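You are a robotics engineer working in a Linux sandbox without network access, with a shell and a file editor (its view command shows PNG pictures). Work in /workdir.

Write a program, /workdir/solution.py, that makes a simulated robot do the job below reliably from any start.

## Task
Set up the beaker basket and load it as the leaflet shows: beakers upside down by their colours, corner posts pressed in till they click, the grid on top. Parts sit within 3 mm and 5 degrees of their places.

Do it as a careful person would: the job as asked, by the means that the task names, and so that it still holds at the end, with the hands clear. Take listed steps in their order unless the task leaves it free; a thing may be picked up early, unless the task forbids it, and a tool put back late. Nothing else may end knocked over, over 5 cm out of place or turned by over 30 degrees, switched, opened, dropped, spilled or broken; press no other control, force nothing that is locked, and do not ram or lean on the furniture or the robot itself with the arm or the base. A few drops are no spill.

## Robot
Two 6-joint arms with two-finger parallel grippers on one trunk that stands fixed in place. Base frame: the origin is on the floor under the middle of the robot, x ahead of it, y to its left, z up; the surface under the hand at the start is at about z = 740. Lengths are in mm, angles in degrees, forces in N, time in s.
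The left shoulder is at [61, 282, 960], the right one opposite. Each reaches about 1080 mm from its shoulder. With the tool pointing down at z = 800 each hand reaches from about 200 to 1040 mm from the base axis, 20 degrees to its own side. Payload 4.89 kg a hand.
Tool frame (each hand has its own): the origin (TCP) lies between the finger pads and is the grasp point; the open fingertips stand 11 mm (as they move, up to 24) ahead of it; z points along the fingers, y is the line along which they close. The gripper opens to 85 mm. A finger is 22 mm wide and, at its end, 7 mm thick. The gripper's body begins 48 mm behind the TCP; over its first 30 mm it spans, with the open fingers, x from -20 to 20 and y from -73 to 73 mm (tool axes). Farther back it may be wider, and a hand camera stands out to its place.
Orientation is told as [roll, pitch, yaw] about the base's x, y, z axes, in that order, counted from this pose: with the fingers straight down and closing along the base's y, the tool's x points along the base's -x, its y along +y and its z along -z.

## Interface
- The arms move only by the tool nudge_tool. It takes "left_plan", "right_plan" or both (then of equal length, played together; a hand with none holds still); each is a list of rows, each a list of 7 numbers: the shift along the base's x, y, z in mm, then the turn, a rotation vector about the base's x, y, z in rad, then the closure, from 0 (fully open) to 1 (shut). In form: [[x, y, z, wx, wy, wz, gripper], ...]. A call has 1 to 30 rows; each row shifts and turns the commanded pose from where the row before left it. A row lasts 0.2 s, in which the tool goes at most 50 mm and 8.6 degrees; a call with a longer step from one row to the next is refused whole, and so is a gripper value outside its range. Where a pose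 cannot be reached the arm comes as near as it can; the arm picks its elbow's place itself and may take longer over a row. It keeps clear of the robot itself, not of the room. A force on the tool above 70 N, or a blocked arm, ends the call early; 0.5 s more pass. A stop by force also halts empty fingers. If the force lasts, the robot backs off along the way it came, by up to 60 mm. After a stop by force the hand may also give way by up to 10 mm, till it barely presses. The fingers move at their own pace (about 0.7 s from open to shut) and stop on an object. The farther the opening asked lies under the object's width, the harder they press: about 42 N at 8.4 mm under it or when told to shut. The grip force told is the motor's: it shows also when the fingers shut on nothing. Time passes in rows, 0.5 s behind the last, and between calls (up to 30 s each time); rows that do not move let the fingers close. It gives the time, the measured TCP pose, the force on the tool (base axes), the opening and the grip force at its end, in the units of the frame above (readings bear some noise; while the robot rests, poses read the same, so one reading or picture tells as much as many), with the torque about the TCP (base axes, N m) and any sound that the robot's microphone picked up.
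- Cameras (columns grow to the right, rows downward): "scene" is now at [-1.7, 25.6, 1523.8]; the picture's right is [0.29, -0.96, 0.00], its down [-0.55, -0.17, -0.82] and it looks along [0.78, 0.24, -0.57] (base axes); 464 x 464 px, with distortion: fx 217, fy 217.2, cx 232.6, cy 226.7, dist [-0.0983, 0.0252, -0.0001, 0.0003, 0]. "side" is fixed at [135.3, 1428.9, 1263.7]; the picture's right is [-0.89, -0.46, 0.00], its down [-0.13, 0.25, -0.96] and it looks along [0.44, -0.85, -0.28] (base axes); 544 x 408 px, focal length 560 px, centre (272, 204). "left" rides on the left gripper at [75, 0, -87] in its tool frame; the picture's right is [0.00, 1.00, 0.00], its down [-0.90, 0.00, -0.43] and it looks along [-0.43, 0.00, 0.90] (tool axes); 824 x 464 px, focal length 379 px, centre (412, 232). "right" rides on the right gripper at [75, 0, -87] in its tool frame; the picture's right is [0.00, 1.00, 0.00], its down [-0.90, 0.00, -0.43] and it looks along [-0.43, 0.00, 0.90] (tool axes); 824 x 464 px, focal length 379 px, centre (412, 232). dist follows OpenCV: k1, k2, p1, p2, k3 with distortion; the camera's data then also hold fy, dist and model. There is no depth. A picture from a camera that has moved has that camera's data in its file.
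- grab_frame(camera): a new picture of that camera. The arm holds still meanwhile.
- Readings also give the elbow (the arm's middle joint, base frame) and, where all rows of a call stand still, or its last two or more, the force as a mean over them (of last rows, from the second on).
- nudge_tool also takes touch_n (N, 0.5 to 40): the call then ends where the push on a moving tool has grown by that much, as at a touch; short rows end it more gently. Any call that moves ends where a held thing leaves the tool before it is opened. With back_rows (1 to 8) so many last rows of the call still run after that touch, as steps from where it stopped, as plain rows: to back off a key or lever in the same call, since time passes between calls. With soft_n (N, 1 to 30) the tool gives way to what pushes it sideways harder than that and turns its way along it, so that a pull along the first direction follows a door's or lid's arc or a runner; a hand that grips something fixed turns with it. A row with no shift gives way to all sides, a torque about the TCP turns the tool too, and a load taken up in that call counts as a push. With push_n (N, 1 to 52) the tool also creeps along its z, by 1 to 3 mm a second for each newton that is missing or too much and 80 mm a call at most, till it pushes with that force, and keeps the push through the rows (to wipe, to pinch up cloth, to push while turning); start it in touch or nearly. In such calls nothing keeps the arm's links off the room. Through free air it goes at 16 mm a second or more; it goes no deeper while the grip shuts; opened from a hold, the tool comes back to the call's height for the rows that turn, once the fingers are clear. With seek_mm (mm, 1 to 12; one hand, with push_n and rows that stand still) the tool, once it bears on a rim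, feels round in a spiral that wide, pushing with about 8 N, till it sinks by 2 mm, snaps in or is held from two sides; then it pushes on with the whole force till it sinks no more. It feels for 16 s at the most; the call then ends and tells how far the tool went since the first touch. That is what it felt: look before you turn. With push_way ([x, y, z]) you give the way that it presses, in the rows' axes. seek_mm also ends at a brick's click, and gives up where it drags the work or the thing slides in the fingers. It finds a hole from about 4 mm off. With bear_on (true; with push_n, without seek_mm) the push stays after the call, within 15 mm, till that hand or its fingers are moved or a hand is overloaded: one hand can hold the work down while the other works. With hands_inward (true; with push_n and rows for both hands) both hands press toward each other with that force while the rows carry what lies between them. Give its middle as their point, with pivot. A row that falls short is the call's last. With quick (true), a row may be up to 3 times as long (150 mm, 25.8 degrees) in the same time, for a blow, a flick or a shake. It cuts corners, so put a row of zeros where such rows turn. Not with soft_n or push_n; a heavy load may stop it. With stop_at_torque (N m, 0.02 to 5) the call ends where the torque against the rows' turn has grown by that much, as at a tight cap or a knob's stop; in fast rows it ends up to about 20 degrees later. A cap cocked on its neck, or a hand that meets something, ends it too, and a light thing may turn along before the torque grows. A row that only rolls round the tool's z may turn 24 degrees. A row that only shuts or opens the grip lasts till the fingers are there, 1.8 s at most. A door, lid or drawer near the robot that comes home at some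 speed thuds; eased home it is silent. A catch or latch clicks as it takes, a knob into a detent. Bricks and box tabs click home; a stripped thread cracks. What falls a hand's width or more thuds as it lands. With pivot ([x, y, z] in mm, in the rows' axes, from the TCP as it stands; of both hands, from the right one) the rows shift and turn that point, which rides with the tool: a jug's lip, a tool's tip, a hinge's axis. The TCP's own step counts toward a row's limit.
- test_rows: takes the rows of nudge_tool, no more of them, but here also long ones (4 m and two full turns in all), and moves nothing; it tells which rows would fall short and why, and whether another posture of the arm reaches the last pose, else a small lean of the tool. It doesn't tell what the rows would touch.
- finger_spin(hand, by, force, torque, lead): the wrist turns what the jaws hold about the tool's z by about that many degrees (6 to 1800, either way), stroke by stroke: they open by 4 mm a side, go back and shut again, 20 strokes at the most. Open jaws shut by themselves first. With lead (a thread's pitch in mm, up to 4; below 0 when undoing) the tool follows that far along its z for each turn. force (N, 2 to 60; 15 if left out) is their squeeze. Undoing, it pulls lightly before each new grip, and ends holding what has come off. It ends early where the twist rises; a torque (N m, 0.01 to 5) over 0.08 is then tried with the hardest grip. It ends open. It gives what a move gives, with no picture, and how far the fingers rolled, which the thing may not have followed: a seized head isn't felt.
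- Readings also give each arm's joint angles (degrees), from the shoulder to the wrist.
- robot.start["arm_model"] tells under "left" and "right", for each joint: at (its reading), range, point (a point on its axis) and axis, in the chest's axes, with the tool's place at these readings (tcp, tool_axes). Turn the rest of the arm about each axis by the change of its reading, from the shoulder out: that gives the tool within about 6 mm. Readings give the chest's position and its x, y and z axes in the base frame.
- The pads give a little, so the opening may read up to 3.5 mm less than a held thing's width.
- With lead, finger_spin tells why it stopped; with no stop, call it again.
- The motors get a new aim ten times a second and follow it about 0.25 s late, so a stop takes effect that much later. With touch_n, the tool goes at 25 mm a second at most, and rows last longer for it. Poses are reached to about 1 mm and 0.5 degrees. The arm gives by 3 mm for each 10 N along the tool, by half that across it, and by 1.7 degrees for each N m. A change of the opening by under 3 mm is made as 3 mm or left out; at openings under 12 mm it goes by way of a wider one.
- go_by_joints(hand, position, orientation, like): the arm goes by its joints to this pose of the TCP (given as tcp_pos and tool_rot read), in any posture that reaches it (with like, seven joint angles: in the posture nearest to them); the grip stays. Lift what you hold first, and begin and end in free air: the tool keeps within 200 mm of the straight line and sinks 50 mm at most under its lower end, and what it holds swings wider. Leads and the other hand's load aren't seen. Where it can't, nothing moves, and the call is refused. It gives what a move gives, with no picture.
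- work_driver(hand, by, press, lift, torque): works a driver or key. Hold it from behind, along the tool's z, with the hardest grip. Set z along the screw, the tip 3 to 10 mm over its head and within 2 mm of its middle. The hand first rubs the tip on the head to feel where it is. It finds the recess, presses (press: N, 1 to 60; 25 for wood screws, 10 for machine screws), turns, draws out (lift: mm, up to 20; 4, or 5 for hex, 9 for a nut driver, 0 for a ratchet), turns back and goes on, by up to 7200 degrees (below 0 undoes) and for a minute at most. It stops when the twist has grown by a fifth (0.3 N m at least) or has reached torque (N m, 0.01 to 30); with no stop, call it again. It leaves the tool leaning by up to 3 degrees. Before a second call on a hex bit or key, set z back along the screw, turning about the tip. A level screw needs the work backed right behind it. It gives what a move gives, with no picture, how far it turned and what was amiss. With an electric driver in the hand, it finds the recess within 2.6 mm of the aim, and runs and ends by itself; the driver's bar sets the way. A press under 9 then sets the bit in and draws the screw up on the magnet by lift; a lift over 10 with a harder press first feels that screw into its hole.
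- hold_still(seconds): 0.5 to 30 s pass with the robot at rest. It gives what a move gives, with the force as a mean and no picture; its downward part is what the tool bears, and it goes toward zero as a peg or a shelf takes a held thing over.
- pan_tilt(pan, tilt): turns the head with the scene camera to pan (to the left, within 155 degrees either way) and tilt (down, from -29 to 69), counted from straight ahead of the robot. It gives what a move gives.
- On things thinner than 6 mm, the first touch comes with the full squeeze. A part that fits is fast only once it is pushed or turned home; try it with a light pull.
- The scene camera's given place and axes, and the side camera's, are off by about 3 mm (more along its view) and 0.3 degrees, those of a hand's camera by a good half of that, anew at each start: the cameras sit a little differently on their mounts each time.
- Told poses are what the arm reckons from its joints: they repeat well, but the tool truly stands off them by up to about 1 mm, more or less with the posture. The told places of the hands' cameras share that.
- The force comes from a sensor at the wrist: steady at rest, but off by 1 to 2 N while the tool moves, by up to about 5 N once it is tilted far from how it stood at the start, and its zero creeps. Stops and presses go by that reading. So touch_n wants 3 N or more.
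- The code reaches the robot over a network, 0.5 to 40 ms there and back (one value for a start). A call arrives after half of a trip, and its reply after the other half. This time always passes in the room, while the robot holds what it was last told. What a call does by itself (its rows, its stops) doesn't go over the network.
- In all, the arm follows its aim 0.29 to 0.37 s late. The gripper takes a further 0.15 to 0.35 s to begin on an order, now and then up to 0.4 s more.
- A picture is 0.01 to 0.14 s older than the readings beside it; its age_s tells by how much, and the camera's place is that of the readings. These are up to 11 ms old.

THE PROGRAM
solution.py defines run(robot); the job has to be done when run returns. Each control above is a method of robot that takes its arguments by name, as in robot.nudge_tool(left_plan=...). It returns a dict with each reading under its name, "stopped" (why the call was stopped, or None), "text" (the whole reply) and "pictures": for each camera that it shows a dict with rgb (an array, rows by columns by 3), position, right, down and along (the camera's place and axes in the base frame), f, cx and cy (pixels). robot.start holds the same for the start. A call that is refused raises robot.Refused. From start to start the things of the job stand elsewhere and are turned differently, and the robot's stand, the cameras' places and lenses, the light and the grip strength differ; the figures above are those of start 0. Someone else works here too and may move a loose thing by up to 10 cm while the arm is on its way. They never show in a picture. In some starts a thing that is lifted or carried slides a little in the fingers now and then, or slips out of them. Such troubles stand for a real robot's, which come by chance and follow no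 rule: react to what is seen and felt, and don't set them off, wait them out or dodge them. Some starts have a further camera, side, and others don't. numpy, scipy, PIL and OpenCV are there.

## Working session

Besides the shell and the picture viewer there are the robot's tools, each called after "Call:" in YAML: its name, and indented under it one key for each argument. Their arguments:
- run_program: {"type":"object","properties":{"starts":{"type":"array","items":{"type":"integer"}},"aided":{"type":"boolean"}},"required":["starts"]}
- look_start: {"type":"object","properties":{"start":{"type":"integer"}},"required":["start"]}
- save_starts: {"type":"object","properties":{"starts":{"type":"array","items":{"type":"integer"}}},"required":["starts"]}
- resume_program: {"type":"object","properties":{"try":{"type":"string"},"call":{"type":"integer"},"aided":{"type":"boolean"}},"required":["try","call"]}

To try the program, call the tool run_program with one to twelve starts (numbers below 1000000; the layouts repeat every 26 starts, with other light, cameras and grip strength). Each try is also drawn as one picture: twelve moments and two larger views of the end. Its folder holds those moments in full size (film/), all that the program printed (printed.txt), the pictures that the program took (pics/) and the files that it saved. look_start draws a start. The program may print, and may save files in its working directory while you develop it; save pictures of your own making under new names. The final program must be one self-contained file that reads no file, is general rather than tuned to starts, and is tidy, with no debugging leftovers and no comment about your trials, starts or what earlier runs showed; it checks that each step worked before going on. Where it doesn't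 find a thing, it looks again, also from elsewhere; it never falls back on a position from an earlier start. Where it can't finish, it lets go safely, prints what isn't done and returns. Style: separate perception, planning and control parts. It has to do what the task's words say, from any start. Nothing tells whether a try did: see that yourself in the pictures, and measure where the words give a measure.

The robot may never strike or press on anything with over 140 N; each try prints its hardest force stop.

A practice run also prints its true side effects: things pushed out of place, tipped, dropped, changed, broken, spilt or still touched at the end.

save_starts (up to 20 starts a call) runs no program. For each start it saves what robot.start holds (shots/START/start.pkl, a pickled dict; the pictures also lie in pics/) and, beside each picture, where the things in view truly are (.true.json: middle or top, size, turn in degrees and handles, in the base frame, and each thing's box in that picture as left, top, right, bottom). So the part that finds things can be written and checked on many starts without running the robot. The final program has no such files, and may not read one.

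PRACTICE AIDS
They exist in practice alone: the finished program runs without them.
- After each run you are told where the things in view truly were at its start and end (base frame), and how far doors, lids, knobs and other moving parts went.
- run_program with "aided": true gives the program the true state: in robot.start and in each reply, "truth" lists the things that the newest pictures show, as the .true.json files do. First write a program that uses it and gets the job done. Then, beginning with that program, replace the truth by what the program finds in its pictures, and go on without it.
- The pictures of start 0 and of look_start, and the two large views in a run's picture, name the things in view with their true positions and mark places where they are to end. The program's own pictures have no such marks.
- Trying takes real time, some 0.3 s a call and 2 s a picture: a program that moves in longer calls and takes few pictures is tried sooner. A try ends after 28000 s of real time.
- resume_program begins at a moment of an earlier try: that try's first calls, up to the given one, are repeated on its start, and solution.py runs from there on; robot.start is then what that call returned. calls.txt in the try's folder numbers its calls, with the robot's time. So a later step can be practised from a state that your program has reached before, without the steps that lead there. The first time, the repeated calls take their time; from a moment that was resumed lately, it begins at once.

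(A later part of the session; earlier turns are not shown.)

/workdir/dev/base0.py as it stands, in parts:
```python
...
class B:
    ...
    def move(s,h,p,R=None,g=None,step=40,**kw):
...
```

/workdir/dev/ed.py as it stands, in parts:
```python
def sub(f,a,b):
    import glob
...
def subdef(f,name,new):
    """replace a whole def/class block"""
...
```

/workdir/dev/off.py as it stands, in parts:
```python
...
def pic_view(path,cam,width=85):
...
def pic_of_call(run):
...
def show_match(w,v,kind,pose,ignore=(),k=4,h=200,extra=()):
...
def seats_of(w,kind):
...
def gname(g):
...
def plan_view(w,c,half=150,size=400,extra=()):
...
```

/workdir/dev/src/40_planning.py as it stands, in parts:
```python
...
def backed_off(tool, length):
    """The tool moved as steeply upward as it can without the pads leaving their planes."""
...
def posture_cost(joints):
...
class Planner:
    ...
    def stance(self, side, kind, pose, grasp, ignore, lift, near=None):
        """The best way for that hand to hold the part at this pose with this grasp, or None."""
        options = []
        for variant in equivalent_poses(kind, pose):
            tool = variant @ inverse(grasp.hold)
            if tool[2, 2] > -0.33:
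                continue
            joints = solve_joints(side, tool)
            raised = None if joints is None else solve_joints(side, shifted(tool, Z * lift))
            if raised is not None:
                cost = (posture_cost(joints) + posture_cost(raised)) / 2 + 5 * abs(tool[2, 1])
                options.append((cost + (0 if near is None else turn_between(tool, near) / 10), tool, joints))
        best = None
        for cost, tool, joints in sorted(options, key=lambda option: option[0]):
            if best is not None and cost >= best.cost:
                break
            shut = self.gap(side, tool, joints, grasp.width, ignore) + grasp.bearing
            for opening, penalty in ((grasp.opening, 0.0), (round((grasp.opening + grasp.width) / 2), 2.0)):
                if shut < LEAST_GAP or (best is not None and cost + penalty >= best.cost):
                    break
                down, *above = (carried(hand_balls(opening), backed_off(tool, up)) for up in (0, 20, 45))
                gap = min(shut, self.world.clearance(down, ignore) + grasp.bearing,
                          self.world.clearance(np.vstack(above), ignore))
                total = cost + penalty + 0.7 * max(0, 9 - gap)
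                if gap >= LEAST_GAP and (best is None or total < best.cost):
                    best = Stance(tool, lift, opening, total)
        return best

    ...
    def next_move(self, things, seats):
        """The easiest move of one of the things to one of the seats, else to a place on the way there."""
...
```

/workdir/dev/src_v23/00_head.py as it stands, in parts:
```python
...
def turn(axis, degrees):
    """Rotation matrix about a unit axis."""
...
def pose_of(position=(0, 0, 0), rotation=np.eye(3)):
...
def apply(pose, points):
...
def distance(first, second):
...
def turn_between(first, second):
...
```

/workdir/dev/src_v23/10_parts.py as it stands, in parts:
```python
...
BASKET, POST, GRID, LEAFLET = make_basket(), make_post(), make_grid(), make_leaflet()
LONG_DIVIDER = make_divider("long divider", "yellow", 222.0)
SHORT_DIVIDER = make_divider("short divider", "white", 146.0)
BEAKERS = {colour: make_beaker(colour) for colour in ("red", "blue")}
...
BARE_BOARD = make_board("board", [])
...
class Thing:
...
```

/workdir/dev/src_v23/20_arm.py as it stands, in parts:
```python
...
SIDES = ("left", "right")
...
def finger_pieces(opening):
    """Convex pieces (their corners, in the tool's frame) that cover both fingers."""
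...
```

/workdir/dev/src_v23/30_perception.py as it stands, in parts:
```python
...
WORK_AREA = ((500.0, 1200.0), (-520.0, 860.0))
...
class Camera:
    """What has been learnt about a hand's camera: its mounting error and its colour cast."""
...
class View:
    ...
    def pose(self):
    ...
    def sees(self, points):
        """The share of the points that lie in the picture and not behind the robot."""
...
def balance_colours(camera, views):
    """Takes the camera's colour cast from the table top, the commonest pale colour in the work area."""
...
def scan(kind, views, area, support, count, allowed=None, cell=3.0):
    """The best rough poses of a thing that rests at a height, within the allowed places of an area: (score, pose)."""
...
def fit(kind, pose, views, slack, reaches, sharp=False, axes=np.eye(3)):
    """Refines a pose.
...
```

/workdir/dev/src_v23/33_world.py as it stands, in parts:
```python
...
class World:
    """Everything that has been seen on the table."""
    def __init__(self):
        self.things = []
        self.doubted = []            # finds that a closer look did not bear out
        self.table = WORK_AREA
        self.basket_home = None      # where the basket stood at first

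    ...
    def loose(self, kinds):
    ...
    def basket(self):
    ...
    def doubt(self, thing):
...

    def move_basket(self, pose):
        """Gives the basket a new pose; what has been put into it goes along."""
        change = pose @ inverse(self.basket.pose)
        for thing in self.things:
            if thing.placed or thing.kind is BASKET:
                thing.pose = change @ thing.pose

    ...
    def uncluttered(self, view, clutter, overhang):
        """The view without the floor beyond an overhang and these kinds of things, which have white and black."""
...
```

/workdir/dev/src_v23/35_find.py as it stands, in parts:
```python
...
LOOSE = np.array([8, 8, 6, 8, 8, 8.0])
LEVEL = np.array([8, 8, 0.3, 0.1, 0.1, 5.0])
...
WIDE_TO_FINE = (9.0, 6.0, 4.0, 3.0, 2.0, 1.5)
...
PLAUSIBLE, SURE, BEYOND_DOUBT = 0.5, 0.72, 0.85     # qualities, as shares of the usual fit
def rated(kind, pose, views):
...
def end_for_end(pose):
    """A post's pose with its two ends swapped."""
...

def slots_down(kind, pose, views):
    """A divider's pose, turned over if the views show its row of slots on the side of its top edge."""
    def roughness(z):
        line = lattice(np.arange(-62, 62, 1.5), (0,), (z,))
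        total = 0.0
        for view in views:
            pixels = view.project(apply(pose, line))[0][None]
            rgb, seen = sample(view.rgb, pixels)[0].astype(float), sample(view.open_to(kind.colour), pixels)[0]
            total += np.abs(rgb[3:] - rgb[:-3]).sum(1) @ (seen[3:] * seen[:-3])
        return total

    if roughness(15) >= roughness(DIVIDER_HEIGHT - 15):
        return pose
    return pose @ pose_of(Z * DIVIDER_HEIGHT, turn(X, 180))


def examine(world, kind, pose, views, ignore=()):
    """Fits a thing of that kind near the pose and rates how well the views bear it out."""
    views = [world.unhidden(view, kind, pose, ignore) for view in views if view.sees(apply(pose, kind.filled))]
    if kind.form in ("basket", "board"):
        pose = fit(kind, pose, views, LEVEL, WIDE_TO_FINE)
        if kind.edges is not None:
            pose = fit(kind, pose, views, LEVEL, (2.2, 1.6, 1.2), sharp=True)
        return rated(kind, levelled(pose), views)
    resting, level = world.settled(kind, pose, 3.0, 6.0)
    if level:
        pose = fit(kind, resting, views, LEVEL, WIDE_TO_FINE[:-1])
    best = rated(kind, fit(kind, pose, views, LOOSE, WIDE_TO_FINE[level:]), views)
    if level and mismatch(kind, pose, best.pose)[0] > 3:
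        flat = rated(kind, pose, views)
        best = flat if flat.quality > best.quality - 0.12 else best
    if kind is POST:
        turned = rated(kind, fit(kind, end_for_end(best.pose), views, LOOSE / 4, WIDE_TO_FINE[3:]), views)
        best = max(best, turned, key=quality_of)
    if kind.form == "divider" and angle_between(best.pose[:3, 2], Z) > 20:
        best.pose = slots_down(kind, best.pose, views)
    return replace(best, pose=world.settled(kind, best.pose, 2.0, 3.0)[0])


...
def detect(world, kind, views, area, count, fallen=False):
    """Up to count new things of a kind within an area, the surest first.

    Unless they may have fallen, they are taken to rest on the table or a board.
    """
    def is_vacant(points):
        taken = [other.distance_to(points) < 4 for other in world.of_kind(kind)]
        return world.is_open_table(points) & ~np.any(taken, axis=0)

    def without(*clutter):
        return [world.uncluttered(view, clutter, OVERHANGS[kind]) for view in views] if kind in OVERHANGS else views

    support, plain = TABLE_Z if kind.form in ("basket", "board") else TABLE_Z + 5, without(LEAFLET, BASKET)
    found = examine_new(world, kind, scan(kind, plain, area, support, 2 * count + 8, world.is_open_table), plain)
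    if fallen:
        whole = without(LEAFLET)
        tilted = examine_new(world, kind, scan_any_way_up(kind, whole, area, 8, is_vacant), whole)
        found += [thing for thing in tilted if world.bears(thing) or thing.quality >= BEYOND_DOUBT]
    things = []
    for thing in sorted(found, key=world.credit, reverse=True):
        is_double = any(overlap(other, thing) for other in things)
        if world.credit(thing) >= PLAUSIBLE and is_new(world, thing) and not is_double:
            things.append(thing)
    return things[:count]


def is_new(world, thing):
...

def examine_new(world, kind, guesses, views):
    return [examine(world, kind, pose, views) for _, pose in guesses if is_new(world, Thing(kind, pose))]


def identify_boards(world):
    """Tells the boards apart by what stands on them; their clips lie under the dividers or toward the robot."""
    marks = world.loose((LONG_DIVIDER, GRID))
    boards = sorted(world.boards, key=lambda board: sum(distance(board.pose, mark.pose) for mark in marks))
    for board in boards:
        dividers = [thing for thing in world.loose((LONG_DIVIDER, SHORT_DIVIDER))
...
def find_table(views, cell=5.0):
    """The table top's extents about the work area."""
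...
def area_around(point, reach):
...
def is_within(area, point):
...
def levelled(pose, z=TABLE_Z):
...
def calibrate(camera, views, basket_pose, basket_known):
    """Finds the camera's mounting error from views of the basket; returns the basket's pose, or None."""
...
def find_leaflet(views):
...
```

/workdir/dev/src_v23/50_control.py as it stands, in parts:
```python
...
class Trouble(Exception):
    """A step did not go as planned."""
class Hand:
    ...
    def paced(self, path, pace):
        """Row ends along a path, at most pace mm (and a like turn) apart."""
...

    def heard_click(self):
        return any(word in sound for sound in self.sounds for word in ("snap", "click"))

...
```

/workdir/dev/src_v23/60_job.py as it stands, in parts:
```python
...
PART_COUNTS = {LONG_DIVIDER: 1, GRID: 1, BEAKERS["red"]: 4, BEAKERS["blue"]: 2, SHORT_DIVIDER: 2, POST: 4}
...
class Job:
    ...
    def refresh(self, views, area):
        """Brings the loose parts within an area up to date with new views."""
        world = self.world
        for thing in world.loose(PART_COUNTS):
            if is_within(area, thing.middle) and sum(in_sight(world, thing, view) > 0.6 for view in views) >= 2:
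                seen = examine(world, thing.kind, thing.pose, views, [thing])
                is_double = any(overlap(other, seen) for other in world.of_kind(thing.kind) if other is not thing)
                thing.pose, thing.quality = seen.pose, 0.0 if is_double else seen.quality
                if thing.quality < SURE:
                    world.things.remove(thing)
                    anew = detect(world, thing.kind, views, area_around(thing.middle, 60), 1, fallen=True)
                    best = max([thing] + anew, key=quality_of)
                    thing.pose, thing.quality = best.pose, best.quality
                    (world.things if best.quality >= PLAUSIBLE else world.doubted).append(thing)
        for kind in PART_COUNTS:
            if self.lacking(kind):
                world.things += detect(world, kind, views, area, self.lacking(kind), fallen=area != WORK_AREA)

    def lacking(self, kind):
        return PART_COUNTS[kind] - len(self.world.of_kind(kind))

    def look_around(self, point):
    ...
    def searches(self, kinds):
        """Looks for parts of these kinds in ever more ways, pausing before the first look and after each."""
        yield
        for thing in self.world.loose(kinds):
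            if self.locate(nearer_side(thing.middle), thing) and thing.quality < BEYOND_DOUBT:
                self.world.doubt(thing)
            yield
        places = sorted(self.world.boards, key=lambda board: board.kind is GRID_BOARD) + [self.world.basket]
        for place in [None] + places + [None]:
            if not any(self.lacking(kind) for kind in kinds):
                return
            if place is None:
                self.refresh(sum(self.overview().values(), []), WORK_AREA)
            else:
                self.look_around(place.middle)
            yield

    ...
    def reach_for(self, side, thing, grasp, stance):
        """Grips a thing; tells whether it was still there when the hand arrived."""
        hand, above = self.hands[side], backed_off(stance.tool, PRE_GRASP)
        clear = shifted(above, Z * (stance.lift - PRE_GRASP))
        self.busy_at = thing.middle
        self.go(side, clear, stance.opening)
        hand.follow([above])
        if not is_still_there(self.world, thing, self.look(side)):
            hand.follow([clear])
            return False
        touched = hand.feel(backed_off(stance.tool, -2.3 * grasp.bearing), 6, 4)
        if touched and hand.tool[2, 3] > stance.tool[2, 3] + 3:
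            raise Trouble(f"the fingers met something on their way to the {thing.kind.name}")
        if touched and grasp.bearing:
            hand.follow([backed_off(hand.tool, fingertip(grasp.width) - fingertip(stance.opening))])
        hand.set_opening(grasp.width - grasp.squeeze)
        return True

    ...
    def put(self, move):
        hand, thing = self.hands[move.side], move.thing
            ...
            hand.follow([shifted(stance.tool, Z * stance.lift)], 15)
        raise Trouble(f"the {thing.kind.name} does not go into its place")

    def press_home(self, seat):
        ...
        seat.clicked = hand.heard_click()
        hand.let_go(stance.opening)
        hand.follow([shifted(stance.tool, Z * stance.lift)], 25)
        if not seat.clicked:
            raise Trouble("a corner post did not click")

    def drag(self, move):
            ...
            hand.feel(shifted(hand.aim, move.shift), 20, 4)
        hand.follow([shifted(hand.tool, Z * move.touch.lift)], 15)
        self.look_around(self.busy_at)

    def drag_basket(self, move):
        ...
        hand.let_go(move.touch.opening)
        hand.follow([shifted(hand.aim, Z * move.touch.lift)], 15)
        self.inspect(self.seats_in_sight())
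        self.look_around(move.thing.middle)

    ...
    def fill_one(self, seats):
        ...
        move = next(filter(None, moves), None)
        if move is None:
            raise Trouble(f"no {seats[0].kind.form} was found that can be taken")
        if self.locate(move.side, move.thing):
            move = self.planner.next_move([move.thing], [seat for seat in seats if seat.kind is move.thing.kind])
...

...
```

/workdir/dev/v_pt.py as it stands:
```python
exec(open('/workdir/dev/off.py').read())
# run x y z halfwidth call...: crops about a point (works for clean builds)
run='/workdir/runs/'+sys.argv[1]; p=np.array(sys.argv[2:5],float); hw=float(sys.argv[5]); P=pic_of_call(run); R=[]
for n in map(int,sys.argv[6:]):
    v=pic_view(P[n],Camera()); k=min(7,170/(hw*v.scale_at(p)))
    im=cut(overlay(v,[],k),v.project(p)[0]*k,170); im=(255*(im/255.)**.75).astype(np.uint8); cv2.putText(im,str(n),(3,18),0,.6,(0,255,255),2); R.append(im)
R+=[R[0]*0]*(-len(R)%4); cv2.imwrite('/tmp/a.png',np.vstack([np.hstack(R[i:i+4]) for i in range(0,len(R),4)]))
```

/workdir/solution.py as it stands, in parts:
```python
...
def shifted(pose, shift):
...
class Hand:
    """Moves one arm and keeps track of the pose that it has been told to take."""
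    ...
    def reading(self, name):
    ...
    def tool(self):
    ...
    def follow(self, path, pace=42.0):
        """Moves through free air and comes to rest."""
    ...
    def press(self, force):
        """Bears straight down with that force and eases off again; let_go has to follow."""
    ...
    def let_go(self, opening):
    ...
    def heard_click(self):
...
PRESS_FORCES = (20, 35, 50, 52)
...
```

View /workdir/runs/023_start125/film.png

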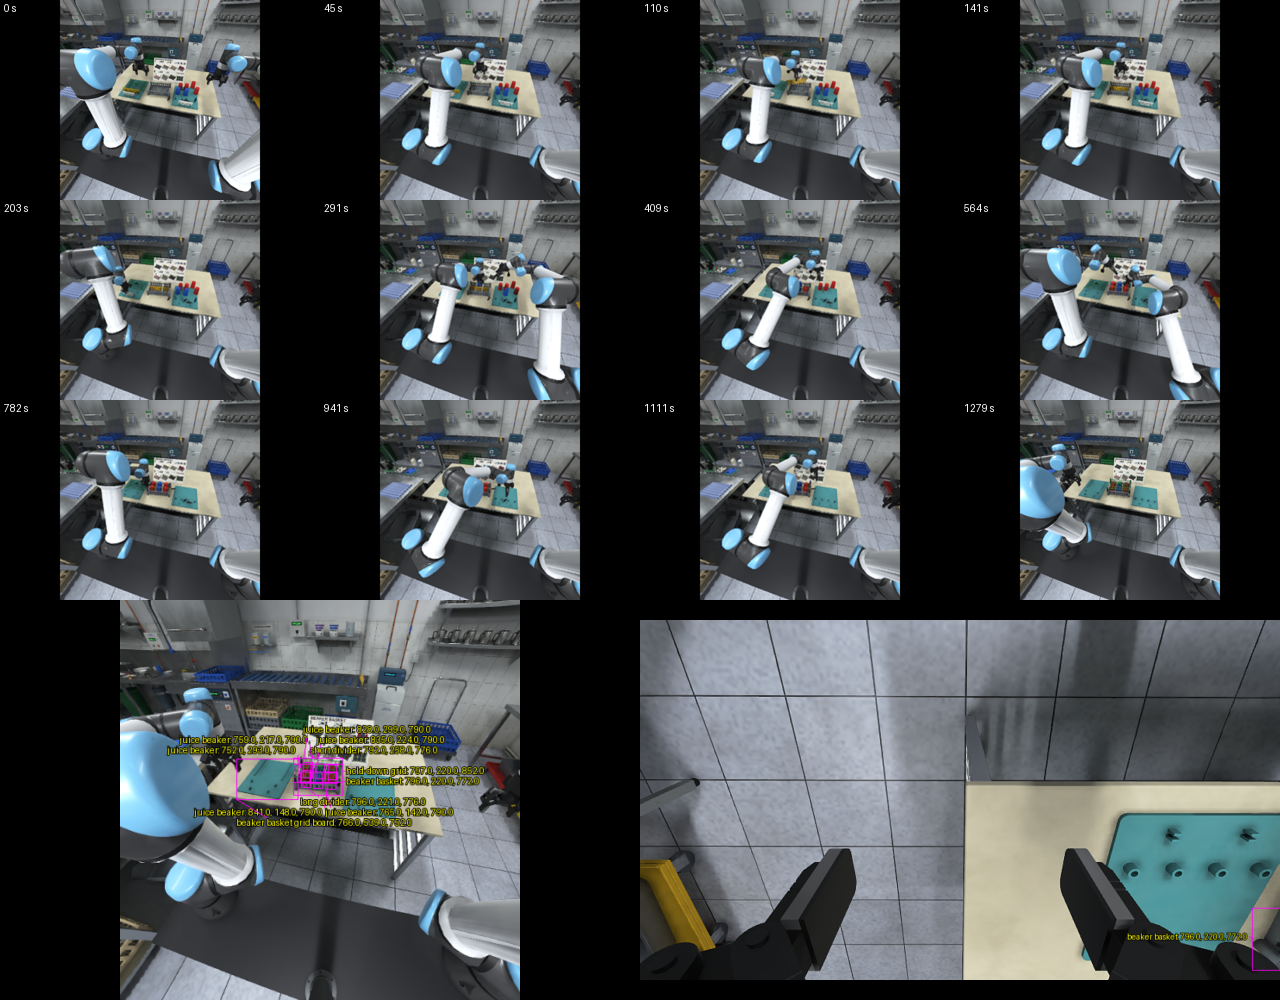

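```bash
cd /workdir; export OMP_NUM_THREADS=1; C=$(grep grab runs/023_start125/calls.txt | tail -4 | cut -d' ' -f1); python3 dev/v_pt.py 023_start125 722 90 825 70 $C; python3 dev/v_seq.py 023_start119 255 400 0
```

```text
255 r [851, 214, 934]; 260 _ [757, 318, 1034]; 261 r [852, 214, 933]; 264 _ [793, 189, 986]; 266 _ [738, 185, 979]; 268 _ [776, 146, 986]; 271 r [688, -277, 872]; 273 r [687, -285, 872]; 276 r [699, -301, 815]; 284 _ [871, 237, 1024]; 285 r [915, 104, 899]; 290 _ [871, 237, 1025]; 291 r [915, 105, 897]; 295 _ [928, 112, 912]; 307 _ [793, 190, 987]; 309 _ [738, 185, 979]; 311 _ [776, 147, 987]; 313 _ [933, 196, 960]; 315 _ [823, 150, 968]; 317 _ [859, 137, 985]; 319 _ [876, 45, 961]; 322 r [782, -142, 871]; 324 r [782, -150, 872]; 327 r [773, -155, 817]; 332 _ [793, 189, 986]; 334 _ [738, 184, 979]; 336 _ [777, 146, 986]; 339 r [755, -108, 972]; 341 r [677, -185, 968]; 343 r [789, -144, 997]; 345 r [783, -196, 972]; 347 r [782, -143, 872]; 349 r [782, -151, 872]; 352 r [772, -156, 818]; 357 _ [794, 188, 986]; 359 _ [738, 184, 980]; 361 _ [777, 145, 986]; 364 r [755, -109, 972]; 366 r [678, -186, 967]; 368 r [788, -144, 998]; 370 r [784, -196, 972]; 372 r [781, -143, 872]; 374 r [781, -152, 872]; 377 r [773, -155, 817]; 382 _ [794, 188, 986]; 384 _ [738, 184, 979]; 386 _ [777, 146, 987]; 389 r [755, -108, 972]; 391 r [678, -186, 968]; 393 r [789, -144, 997]; 395 r [784, -196, 972]; 397 r [782, -143, 872]; 399 r [781, -151, 872]; 
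```

View /tmp/a.png

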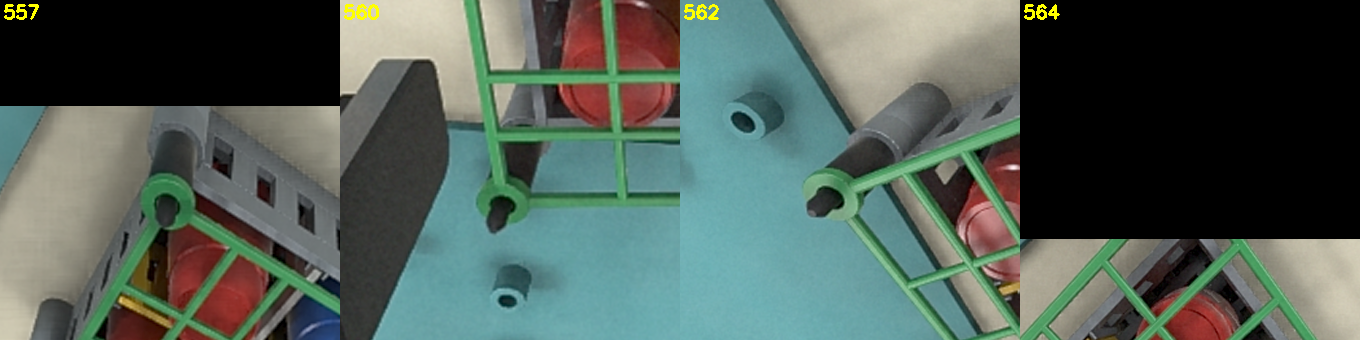

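```bash
cd /workdir; export OMP_NUM_THREADS=1; python3 dev/v_pt.py 023_start119 776 -180 757 70 322 324 327 339 341 343 347 352
```

```text
(no output)
```

View /tmp/a.png

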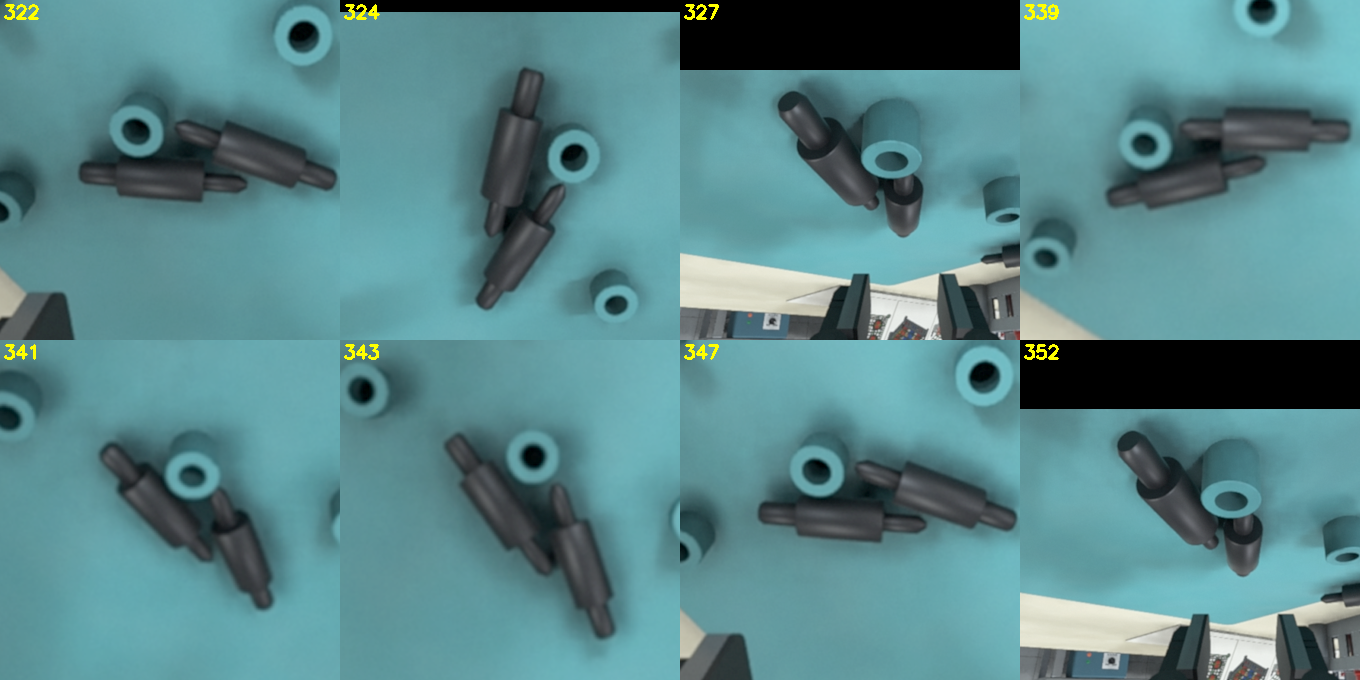

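```bash
cd /workdir; export OMP_NUM_THREADS=1; cat >> dev/off.py <<'E'
def stock_of(r):
    """world and views of a clean run's survey"""
    run='/workdir/runs/'+r; P=pic_of_call(run); ns=sorted(P); side=lambda n:'left' if 'left' in P[n][-10:] else 'right'
    cams={s:Camera() for s in SIDES}; V={n:pic_view(P[n],cams[side(n)]) for n in ns[:19]}
    for s in SIDES: balance_colours(cams[s],[V[n] for n in ns[:9] if side(n)==s])
    w=World(); S=[V[n] for n in ns[:9]]; w.table=find_table(S)
    w.things=detect(w,BASKET,[V[n] for n in ns[:9] if side(n)=='left'],WORK_AREA,1); b=w.basket.pose
    w.things.append(find_leaflet([V[ns[9]]]))
    for s in SIDES: b=levelled(calibrate(cams[s],[V[n] for n in ns[10:19] if side(n)==s],b,s=='right'))
    w.basket.pose=b; w.basket_home=w.basket.middle; w.things+=detect(w,BARE_BOARD,S,WORK_AREA,2)
    for k,c in PART_COUNTS.items(): w.things+=detect(w,k,S,WORK_AREA,c)
    identify_boards(w); job=Job.__new__(Job); job.world=w; job.planner=Planner(w)
    return job,S,lambda n,width=85:pic_view(P[n],cams[side(n)],width)
E
cat > /tmp/t.py <<'E'
exec(open('/workdir/dev/off.py').read())
job,S,view=stock_of('023_start119'); w=job.world
show=lambda:[print('  ',t.middle,t.pose[:3,2],'%.2f'%t.quality) for t in w.loose([POST])]
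show(); b=w.basket.pose
w.things=[t for t in w.things if t.kind.form not in('divider','beaker')]
for k in (LONG_DIVIDER,SHORT_DIVIDER,BEAKERS['blue'],BEAKERS['red']):
    for s in seats_of(w,k): w.things.append(Thing(k,b@s.pose,1,True))
t=min(w.loose([POST]),key=lambda t:np.linalg.norm(t.middle-(692,-282,757))); t.placed=True; t.pose=pose_of((932,109,822))
job.refresh([view(322),view(324)],area_around((785,-147),130)); print('after locate'); show()
t=min(w.loose([POST]),key=lambda t:np.linalg.norm(t.middle-(785,-147,757)))
m=job.planner.next_move([t],seats_of(w,POST)); print(m.side,gname(m.grasp),m.pick,backed_off(m.pick.tool,42)[:3,3])
pickle.dump(dict(world=[(t.kind.name,t.pose,t.placed) for t in w.things],table=w.table),open('/workdir/dev/keep/w119.pkl','wb'))
cv2.imwrite('/tmp/a.png',plan_view(w,(780,-160),100,400,[apply(m.pick.tool,p) for p in finger_pieces(m.pick.opening)[:2]]))
E
python3 /tmp/t.py
```

```text
   [786.57 -23.68 757.  ] [ 0.92 -0.39 -0.  ] 1.06
   [ 784.98 -147.5   757.  ] [-0.77 -0.64 -0.  ] 0.97
   [ 692.14 -280.45  756.99] [-0.35 -0.94  0.  ] 0.91
   [1116.56  841.59  749.  ] [-0.96 -0.27 -0.  ] 0.71
after locate
   [788.13 -23.82 756.9 ] [ 0.92 -0.39 -0.  ] 1.09
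   [ 785.29 -146.87  756.93] [-0.77 -0.63  0.  ] 1.05
   [1116.56  841.59  749.  ] [-0.96 -0.27 -0.  ] 0.71
right lean-45 tip[ 0. -2.] w18 Stance(tool=array([[  -0.55,   -0.63,    0.55,  773.61],
       [  -0.45,    0.77,    0.45, -156.44],
       [  -0.71,    0.  ,   -0.71,  774.57],
       [   0.  ,    0.  ,    0.  ,    1.  ]]), lift=np.float64(124.0), opening=30, cost=np.float64(1.3954845594412069)) [ 773.61 -156.44  816.57]
```

```bash
cd /workdir; export OMP_NUM_THREADS=1; grep -B3 "fell short" runs/01[3-9]*/printed.txt runs/022*/printed.txt | cut -c1-260 | head -40; cat > /tmp/t.py <<'E'
exec(open('/workdir/dev/off.py').read())
job,S,view=stock_of('023_start119'); w=job.world; print(w.table)
ph=w.loose([POST])[-1]
tiles=[show_match(w,v,POST,ph.pose,[ph],k=5,h=150) for v in S if v.sees(apply(ph.pose,POST.filled))>.3]
w.things=[t for t in w.things if t.kind is not POST]
plain=[w.uncluttered(v,(LEAFLET,BASKET),34) for v in S]
for s,p in scan(POST,plain,WORK_AREA,745,16,w.is_open_table):
    t=examine(w,POST,p,plain); print('%.2f'%s,p[:3,3],t.middle,'%.2f'%t.quality,sum(v.sees(apply(p,POST.filled))>.5 for v in plain))
real=pose_of((776,-185,757),turn(Z,55)@turn(Y,90)); t=examine(w,POST,real,plain); print(t.middle,t.quality)
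tiles+=[show_match(w,v,POST,t.pose,k=4,h=150) for v in S if v.sees(apply(t.pose,POST.filled))>.3]
cv2.imwrite('/tmp/a.png',np.hstack(tiles[:5]))
E
python3 /tmp/t.py
```

```text
runs/016_start78/printed.txt-465 is_still_there True d0.7 corner post q0.99 (true-est 0.5 -1.4 0.2 y0.0 t0.0)
runs/016_start78/printed.txt-473 track_basket 2 basket q0.94 (true-est 0.5 -0.6 0.0 y0.2 t-0.0)
runs/016_start78/printed.txt-473 measure_hold 2 corner post slid 1.8 0.4 q0.24 (true-est 0.3 -1.2 0.3 y0.0 t-0.5)
runs/016_start78/printed.txt:Trouble: the left hand fell short of its aim.
runs/016_start78/printed.txt:Trouble: the left hand fell short of its aim.
--
runs/017_start88/printed.txt-511 press 20 [952.  184.5 868.1] F[0.3, -0.4, 7.0] w8.0
runs/017_start88/printed.txt-   # 512 ['heard: snap']
runs/017_start88/printed.txt-513 press 35 [952.1 184.7 866.9] F[-1.8, -0.2, 10.0] w8.0
runs/017_start88/printed.txt:Trouble: the left hand fell short of its aim.
((np.float64(610.0), np.float64(1345.0)), (np.float64(-515.0), np.float64(835.0)))
0.78 [788. -22. 754.] [786.58 -23.68 756.99] 1.07 7
0.67 [ 788. -148.  754.] [ 784.97 -147.53  757.  ] 0.99 6
0.67 [ 692. -283.  754.] [ 692.14 -280.45  756.99] 0.91 3
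0.61 [ 779. -172.  754.] [ 777.84 -171.55  757.  ] 0.49 7
0.56 [1112.  839.  754.] [1116.56  841.59  749.  ] 0.71 1
0.48 [911. 839. 754.] [915.64 841.15 750.32] 0.19 1
0.45 [620. 839. 754.] [625.25 837.76 749.  ] 0.24 1
0.42 [686. 467. 754.] [686.32 462.84 757.  ] 0.10 2
0.42 [728. 839. 754.] [728.6  838.94 749.  ] 0.22 1
0.41 [785. 839. 754.] [787.66 843.81 749.  ] 0.61 1
0.38 [671. 839. 754.] [669.61 840.59 749.  ] 0.07 1
0.36 [782. 824. 782.] [783.95 826.81 783.88] 0.53 1
0.34 [668. 821. 782.] [668. 821. 782.] 0.00 1
0.34 [833. 824. 782.] [833. 824. 782.] 0.00 1
0.34 [698. 821. 782.] [698. 821. 782.] 0.00 1
0.34 [728. 821. 782.] [727.22 820.12 780.29] 0.04 1
[ 775.72 -184.82  757.  ] 0.9245889633486163
```

View /tmp/a.png

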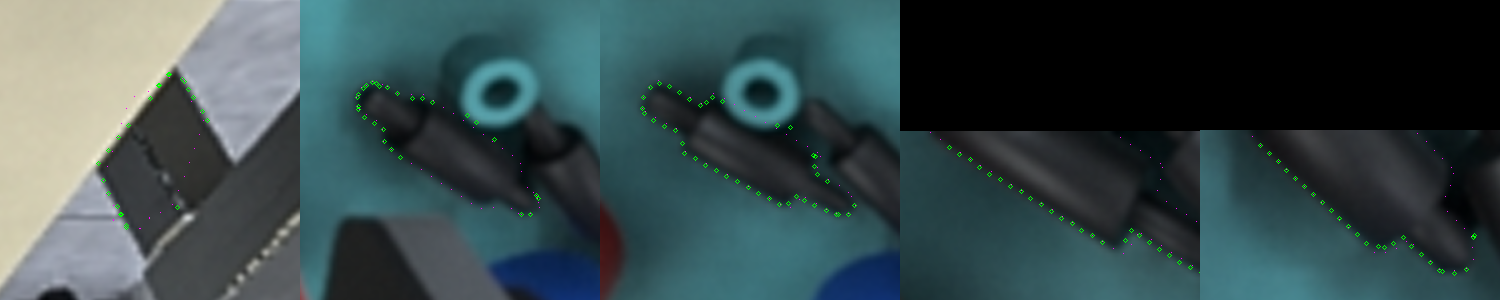

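```bash
cd /workdir; cat dev/src/*.py > solution.py; cat >> solution.py <<'E'

def run(robot):
    np.set_printoptions(precision=1,suppress=True)
    h=Hand(robot,'left',dict(robot.start)); h.opening=0; t0=h.tool; s=h.send
    def send(p,**k):
        r=s(p,**k); print(h.tool[:3,3],h.reading('tool_rot'),'aim',h.aim[:3,3],h.reading('ft_force'),h.width,h.reading('joint angles'),r,[l for l in h.readings['text'].split('\n') if not l.startswith(('left_','right_','time_s','chest','head','left joints','right joints'))]); return r
    h.send=send
    for f in PRESS_FORCES:
        if not h.heard_click(): h.press(f)
    h.let_go(24)
    try: h.follow([shifted(t0,Z*45)],25)
    except Trouble as e: print(e)
    h.send([h.aim]*3); h.send([h.aim]*3)
E
```

```text
(no output)
```

Call:
resume_program:
  try: "023_start119"
  call: 297

```text
start 119: the program ran to its end; ended at 674 s after 10 calls; force stops 0; side effects: none; picture: runs/024_start119/film.png
truly, at the start (base frame, mm): beaker basket middle [793.0, 164.0, 772.0], turned -167.0 degrees; long divider middle [752.0, 474.0, 776.0], turned -93.0 degrees; short divider middle [692.0, 476.0, 776.0], turned -93.0 degrees; short divider middle [685.0, -145.0, 776.0], turned -90.0 degrees; juice beaker middle [937.0, -145.0, 790.0], turned -90.0 degrees; juice beaker middle [845.0, -53.0, 790.0], turned -90.0 degrees; juice beaker middle [815.0, -256.0, 790.0], turned -135.0 degrees; juice beaker middle [937.0, -237.0, 790.0], turned -90.0 degrees; juice beaker middle [845.0, -145.0, 790.0], turned -90.0 degrees; juice beaker middle [937.0, -53.0, 790.0], turned -90.0 degrees; hold-down grid middle [893.0, 467.0, 770.0], turned -93.0 degrees; corner post middle [788.0, -24.0, 757.0], turned 67.0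 degrees; corner post middle [785.0, -147.0, 757.0], turned -51.0 degrees; corner post middle [776.0, -185.0, 757.0], turned -35.0 degrees; corner post middle [692.0, -282.0, 757.0], turned -21.0 degrees; beaker basket grid board middle [827.0, 470.0, 752.0], turned -93.0 degrees
truly, at the end (base frame, mm): beaker basket middle [793.0, 164.0, 772.0], turned -167.0 degrees; long divider middle [793.0, 165.0, 776.0], turned -167.0 degrees; short divider middle [756.0, 157.0, 776.0], turned 103.0 degrees; short divider middle [830.0, 173.0, 776.0], turned -77.0 degrees; juice beaker middle [728.0, 110.0, 790.0], turned -41.0 degrees; juice beaker middle [784.0, 202.0, 790.0], turned -109.0 degrees; juice beaker middle [710.0, 184.0, 790.0], turned -78.0 degrees; juice beaker middle [859.0, 218.0, 790.0], turned -40.0 degrees; juice beaker middle [802.0, 127.0, 790.0], turned -38.0 degrees; juice beaker middle [875.0, 144.0, 790.0], turned -68.0 degrees; hold-down grid middle [893.0, 467.0, 770.0], turned -93.0 degrees; corner post middle [788.0, -24.0, 757.0], turned 67.0 degrees; corner post middle [785.0, -147.0, 757.0], turned -51.0 degrees; corner post middle [776.0, -185.0, 757.0], turned -35.0 degrees; corner post middle [932.0, 109.0, 822.0], turned -156.0 degrees; beaker basket leaflet middle [1151.0, 159.0, 873.0], turned -93.0 degrees
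[928.1 110.3 868.4] [-0.1, -8.6, -12.2] aim [928.1 110.6 868.8] [-1.8, -0.2, 19.9] 8.0 [11.2, 65.8, 0.0, 30.4, 104.8, 89.8, -1.0] None []
[928.  110.6 868.6] [-0.4, -8.4, -12.1] aim [928.1 110.6 876.8] [-0.3, -0.6, 6.9] 8.0 [11.1, 65.8, 0.0, 30.2, 104.4, 89.5, -1.0] None []
[929.9 109.8 864. ] [-0.1, -9.0, -12.2] aim [928.1 110.6 876.8] [0.0, -0.4, 25.8] 8.0 [11.2, 66.0, 0.0, 30.8, 105.8, 89.7, -1.0] None []
[929.4 109.7 864.7] [0.0, -8.9, -12.2] aim [928.1 110.6 890.8] [0.8, -0.6, 4.9] 8.0 [11.2, 65.9, 0.0, 30.8, 105.5, 89.8, -1.0] None []
[928.4 109.4 862.9] [0.0, -9.1, -12.3] aim [928.1 110.6 890.8] [-7.5, -0.4, 38.5] 8.0 [11.3, 65.9, 0.0, 31.3, 106.1, 89.8, -1.0] None ['heard: snap']
[928.7 109.4 862.9] [-0.1, -8.4, -11.9] aim [928.1 110.6 910.8] [0.2, -3.4, 7.7] 8.0 [11.3, 66.2, 0.0, 30.2, 104.9, 89.8, -0.6] None []
[928.4 109.4 862.9] [0.0, -8.5, -11.9] aim [928.1 110.6 910.8] [0.0, 0.3, -0.3] 23.6 [11.3, 66.0, 0.0, 30.6, 105.1, 89.9, -0.6] None []
[928.  112.  908.6] [0.2, -7.6, -11.9] aim [928.1 110.6 913.8] [-0.2, -0.1, 0.0] 23.6 [11.2, 66.0, 0.0, 23.7, 97.3, 90.1, -0.7] None []
the left hand fell short of its aim
[928.  112.  908.6] [0.1, -7.6, -11.9] aim [928.  112.  908.6] [-0.4, 0.0, -0.4] 23.6 [11.2, 66.0, 0.0, 23.7, 97.3, 90.1, -0.7] None []
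[928.  112.  908.6] [0.1, -7.6, -11.9] aim [928.  112.  908.6] [-0.4, -0.1, -0.3] 23.6 [11.2, 66.0, 0.0, 23.7, 97.3, 90.1, -0.7] None []
```

```bash
cd /workdir; export OMP_NUM_THREADS=1; cat > /tmp/e.py <<'E'
exec(open('/workdir/dev/ed.py').read())
sub('50','''    def heard_click(self):''','''    def rise(self, height):
        """Lifts the empty hand by about that much after it has borne on something."""
        top = shifted(self.aim, Z * height)
        self.send(self.paced([top], 20) + [top] * 2)
        self.aim = self.tool

    def heard_click(self):''')
sub('60','''        hand.let_go(stance.opening)
        hand.follow([shifted(stance.tool, Z * stance.lift)], 25)
''','''        hand.let_go(stance.opening)
        hand.rise(stance.lift)
''')
sub('60','''        hand.follow([shifted(hand.tool, Z * move.touch.lift)], 15)
''','''        hand.rise(move.touch.lift)
''')
sub('60','''        hand.follow([shifted(hand.aim, Z * move.touch.lift)], 15)
''','''        hand.rise(move.touch.lift)
''')
# a, b
sub('35','''    if kind is POST:
        turned = rated(kind, fit(kind, end_for_end(best.pose), views, LOOSE / 4, WIDE_TO_FINE[3:]), views)
        best = max(best, turned, key=quality_of)
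''','''    if kind is POST:
        best = best_alike(best, views)
''')
sub('35','''def slots_down(kind, pose, views):''','''def best_alike(post, views):
    """The best fit among poses that look much like a post's: a shoulder taken for an end, or one end for the other."""
    def refitted(pose):
        return rated(POST, fit(POST, pose, views, LOOSE / 4, WIDE_TO_FINE[2:]), views)

    if PLAUSIBLE / 2 < post.quality < SURE:
        post = max([post] + [refitted(post.pose @ pose_of(Z * along)) for along in (-14, 14)], key=quality_of)
    return max(post, refitted(end_for_end(post.pose)), key=quality_of)


def slots_down(kind, pose, views):''')
subdef('35','examine_new','''
def examine_new(world, kind, guesses, views):
    """Examines the guesses that are no known thing; what only one view shows counts for less."""
    things = [examine(world, kind, pose, views) for _, pose in guesses if is_new(world, Thing(kind, pose))]
    for thing in things:
        if sum(view.sees(apply(thing.pose, kind.filled)) > 0.3 for view in views) < 2:
            thing.quality *= 0.65
    return things
''')
# c
sub('60','''        for kind in PART_COUNTS:
            if self.lacking(kind):
                world.things += detect(world, kind, views, area, self.lacking(kind), fallen=area != WORK_AREA)
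''','''        for kind in PART_COUNTS:
            wanted = self.lacking(kind) + sum(thing.quality < BEYOND_DOUBT for thing in world.loose([kind]))
            if wanted:
                world.things += detect(world, kind, views, area, wanted, self.lacking(kind) and area != WORK_AREA)
            while self.lacking(kind) < 0:
                world.things.remove(min(world.loose([kind]), key=world.credit))
''')
# d
sub('33','''        self.table = WORK_AREA
''','''        self.snags = []              # tool poses at which taking or placing a part has failed
        self.table = WORK_AREA
''')
sub('33','''    def move_basket(self, pose):''','''    def snags_at(self, tool):
        return sum(distance(snag, tool) < 6 and turn_between(snag, tool) < 15 for snag in self.snags)

    def move_basket(self, pose):''')
sub('40','''            if raised is not None:
                cost = (posture_cost(joints) + posture_cost(raised)) / 2 + 5 * abs(tool[2, 1])
''','''            if raised is not None and (snags := self.world.snags_at(tool)) < 2:
                cost = (posture_cost(joints) + posture_cost(raised)) / 2 + 5 * abs(tool[2, 1]) + 5 * snags
''')
sub('60','''            raise Trouble(f"the fingers met something''','''            self.world.snags.append(stance.tool)
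            raise Trouble(f"the fingers met something''')
sub('60','''            self.world.doubt(thing)
            raise Trouble(f"the {thing.kind.name} is not between''','''            self.world.doubt(thing)
            self.world.snags.append(move.pick.tool)
            raise Trouble(f"the {thing.kind.name} is not between''')
sub('60','''        raise Trouble(f"the {thing.kind.name} does not go into its place")''','''        self.world.snags.append(move.place.tool)
        raise Trouble(f"the {thing.kind.name} does not go into its place")''')
sub('60','''        if move is None:
            raise Trouble(f"no {seats[0]''','''        if move is None:
            self.world.snags.clear()
            raise Trouble(f"no {seats[0]''')
E
python3 /tmp/e.py; cat > /tmp/t.py <<'E'
exec(open('/workdir/dev/off.py').read())
job,S,view=stock_of('023_start119'); w=job.world
show=lambda:[print('  ',t.middle,t.pose[:3,2],'%.2f'%t.quality) for t in w.loose([POST])]
show(); b=w.basket.pose
w.things=[t for t in w.things if t.kind.form not in('divider','beaker')]
for k in (LONG_DIVIDER,SHORT_DIVIDER,BEAKERS['blue'],BEAKERS['red']):
    for s in seats_of(w,k): w.things.append(Thing(k,b@s.pose,1,True))
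t=min(w.loose([POST]),key=lambda t:np.linalg.norm(t.middle-(776,-185,757))); t.quality=.71; t.pose=pose_of((1116,841,749))
t0=time.time(); job.refresh([view(322),view(324)],area_around((785,-147),130)); print('after locate',time.time()-t0); show()
E
python3 /tmp/t.py; cat dev/t_stock.py
```

```text
   [786.59 -23.7  757.  ] [ 0.92 -0.39 -0.  ] 1.06
   [ 785.02 -147.48  757.  ] [-0.77 -0.64 -0.  ] 0.97
   [ 691.84 -280.65  756.99] [-0.35 -0.94  0.  ] 0.96
after locate 1.443662166595459
   [788.14 -23.82 756.9 ] [ 0.92 -0.39 -0.  ] 1.10
   [ 691.84 -280.65  756.99] [-0.35 -0.94  0.  ] 0.96
   [ 785.32 -146.95  756.88] [-0.77 -0.63 -0.  ] 1.06
   [ 776.47 -184.71  756.97] [ 0.56  0.83 -0.  ] 1.01
exec(open('/workdir/dev/off.py').read())
NAME={'beaker':'juice beaker'}
for run in sys.argv[1:]:
    N=notes_of(run); P=pic_of_call(run); late={s:next(n for n in N[::-1] if n['side']==s) for s in SIDES}
    S=[n for n in N if not n['world']][:9]
    V=[view_of(run,dict(n,corr=late[n['side']]['corr'],cast=late[n['side']]['cast']),P) for n in S]
    T=[t for n in S for t in n['truth']]; w0=world_of(next((n for n in N if len(n['world'])>4),N[-1]))
    w=World(); w.table=find_table(V); w.things=[t for t in w0.things if t.kind in(BASKET,LEAFLET)]
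    print(run[-7:],np.array(w.table).ravel(),end=' '); t0=time.time(); w.things+=detect(w,BARE_BOARD,V,WORK_AREA,2)
    for kind,n in PART_COUNTS.items():
        PLAUSIBLE=0.15; th=detect(w,kind,V,WORK_AREA,n+1); PLAUSIBLE=0.5
        ts=[t for t in T if t['name']==NAME.get(kind.form,kind.name)]
        e=[min([np.linalg.norm(t['centre']-x.middle-Z*3.5*(kind is GRID)) for t in ts]+[999]) for x in th]
        print('|',kind.name[:4],' '.join('%.2f/%.0f'%(x.quality,d) if d<12 else '(%.2f)'%x.quality for x,d in zip(th,e)),end=' ')
        w.things+=[x for x in th[:n] if x.quality>PLAUSIBLE]
    print('%.0fs'%(time.time()-t0),flush=True)
```

```bash
cd /workdir; export OMP_NUM_THREADS=1; cat > /tmp/e.py <<'E'
exec(open('/workdir/dev/ed.py').read())
sub('60','''        for kind in PART_COUNTS:
            wanted = self.lacking(kind) + sum(thing.quality < BEYOND_DOUBT for thing in world.loose([kind]))
            if wanted:
                world.things += detect(world, kind, views, area, wanted, self.lacking(kind) and area != WORK_AREA)
            while self.lacking(kind) < 0:
                world.things.remove(min(world.loose([kind]), key=world.credit))
''','''        for kind in PART_COUNTS:
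            self.add_finds(kind, views, area)

    def add_finds(self, kind, views, area):
        """Adds parts that are lacking; a very clear find beyond their number takes the place of an unsure one."""
        world, lacking = self.world, self.lacking(kind)
        unsure = [thing for thing in world.loose([kind]) if thing.quality < BEYOND_DOUBT]
        unsure.sort(key=lambda thing: (is_within(area, thing.middle), thing.quality))
        if lacking or unsure:
            found = detect(world, kind, views, area, lacking + len(unsure), fallen=lacking > 0 and area != WORK_AREA)
            world.things += found[:lacking]
            for new, old in zip(found[lacking:], unsure):
                if new.quality >= BEYOND_DOUBT:
                    world.doubt(old)
                    world.things.append(new)
''')
E
python3 /tmp/e.py; python3 /tmp/t.py; cat > /tmp/t2.py <<'E'
exec(open('/workdir/dev/off.py').read())
job,S,view=stock_of('023_start119'); w=job.world
w.things=[t for t in w.things if t.kind is not POST]
plain=[w.uncluttered(v,(LEAFLET,BASKET),34) for v in S]
for s,p in scan(POST,plain,WORK_AREA,745,16,w.is_open_table)[:5]:
    t=examine(w,POST,p,plain); print('%.2f'%s,p[:3,3],p[:3,2],t.middle,t.pose[:3,2],'%.2f'%t.quality)
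    if t.quality<.7:
        for a in (-14,14):
            for sl in (LOOSE/4,LOOSE,LEVEL):
                u=rated(POST,fit(POST,t.pose@pose_of(Z*a),plain,sl,WIDE_TO_FINE),plain); print('    ',a,u.middle,u.pose[:3,2],'%.2f'%u.quality)
E
python3 /tmp/t2.py
```

```text
   [786.59 -23.7  757.  ] [ 0.92 -0.39 -0.  ] 1.06
   [ 785.02 -147.48  757.  ] [-0.77 -0.64 -0.  ] 0.97
   [ 691.84 -280.65  756.99] [-0.35 -0.94  0.  ] 0.96
after locate 1.2781999111175537
   [788.14 -23.82 756.9 ] [ 0.92 -0.39 -0.  ] 1.10
   [ 691.84 -280.65  756.99] [-0.35 -0.94  0.  ] 0.96
   [ 785.32 -146.95  756.88] [-0.77 -0.63 -0.  ] 1.06
   [ 776.47 -184.71  756.97] [ 0.56  0.83 -0.  ] 1.01
0.78 [788. -22. 754.] [-0.91  0.41  0.  ] [786.59 -23.7  756.99] [ 0.92 -0.39 -0.  ] 1.07
0.67 [ 788. -148.  754.] [0.67 0.74 0.  ] [ 784.99 -147.51  757.  ] [-0.77 -0.64 -0.  ] 0.97
0.67 [ 692. -283.  754.] [0.31 0.95 0.  ] [ 691.84 -280.65  756.99] [-0.35 -0.94  0.  ] 0.96
0.61 [ 779. -172.  754.] [0.1  0.99 0.  ] [ 777.84 -171.55  757.  ] [0.14 0.99 0.  ] 0.49
     -14 [ 774.94 -184.96  756.49] [0.14 0.99 0.  ] 0.13
     -14 [ 775.07 -177.04  761.31] [0.14 0.96 0.23] 0.40
     -14 [ 775.52 -174.19  756.99] [ 0.12  0.99 -0.  ] 0.39
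     14 [ 783.49 -160.08  758.32] [0.15 0.99 0.01] 0.36
     14 [ 783.63 -160.6   759.21] [0.14 0.99 0.07] 0.41
     14 [ 783.94 -162.06  757.01] [0.17 0.99 0.  ] 0.38
0.56 [1112.  839.  754.] [0.98 0.21 0.  ] [1116.56  841.59  749.  ] [-0.96 -0.27 -0.  ] 0.71
```

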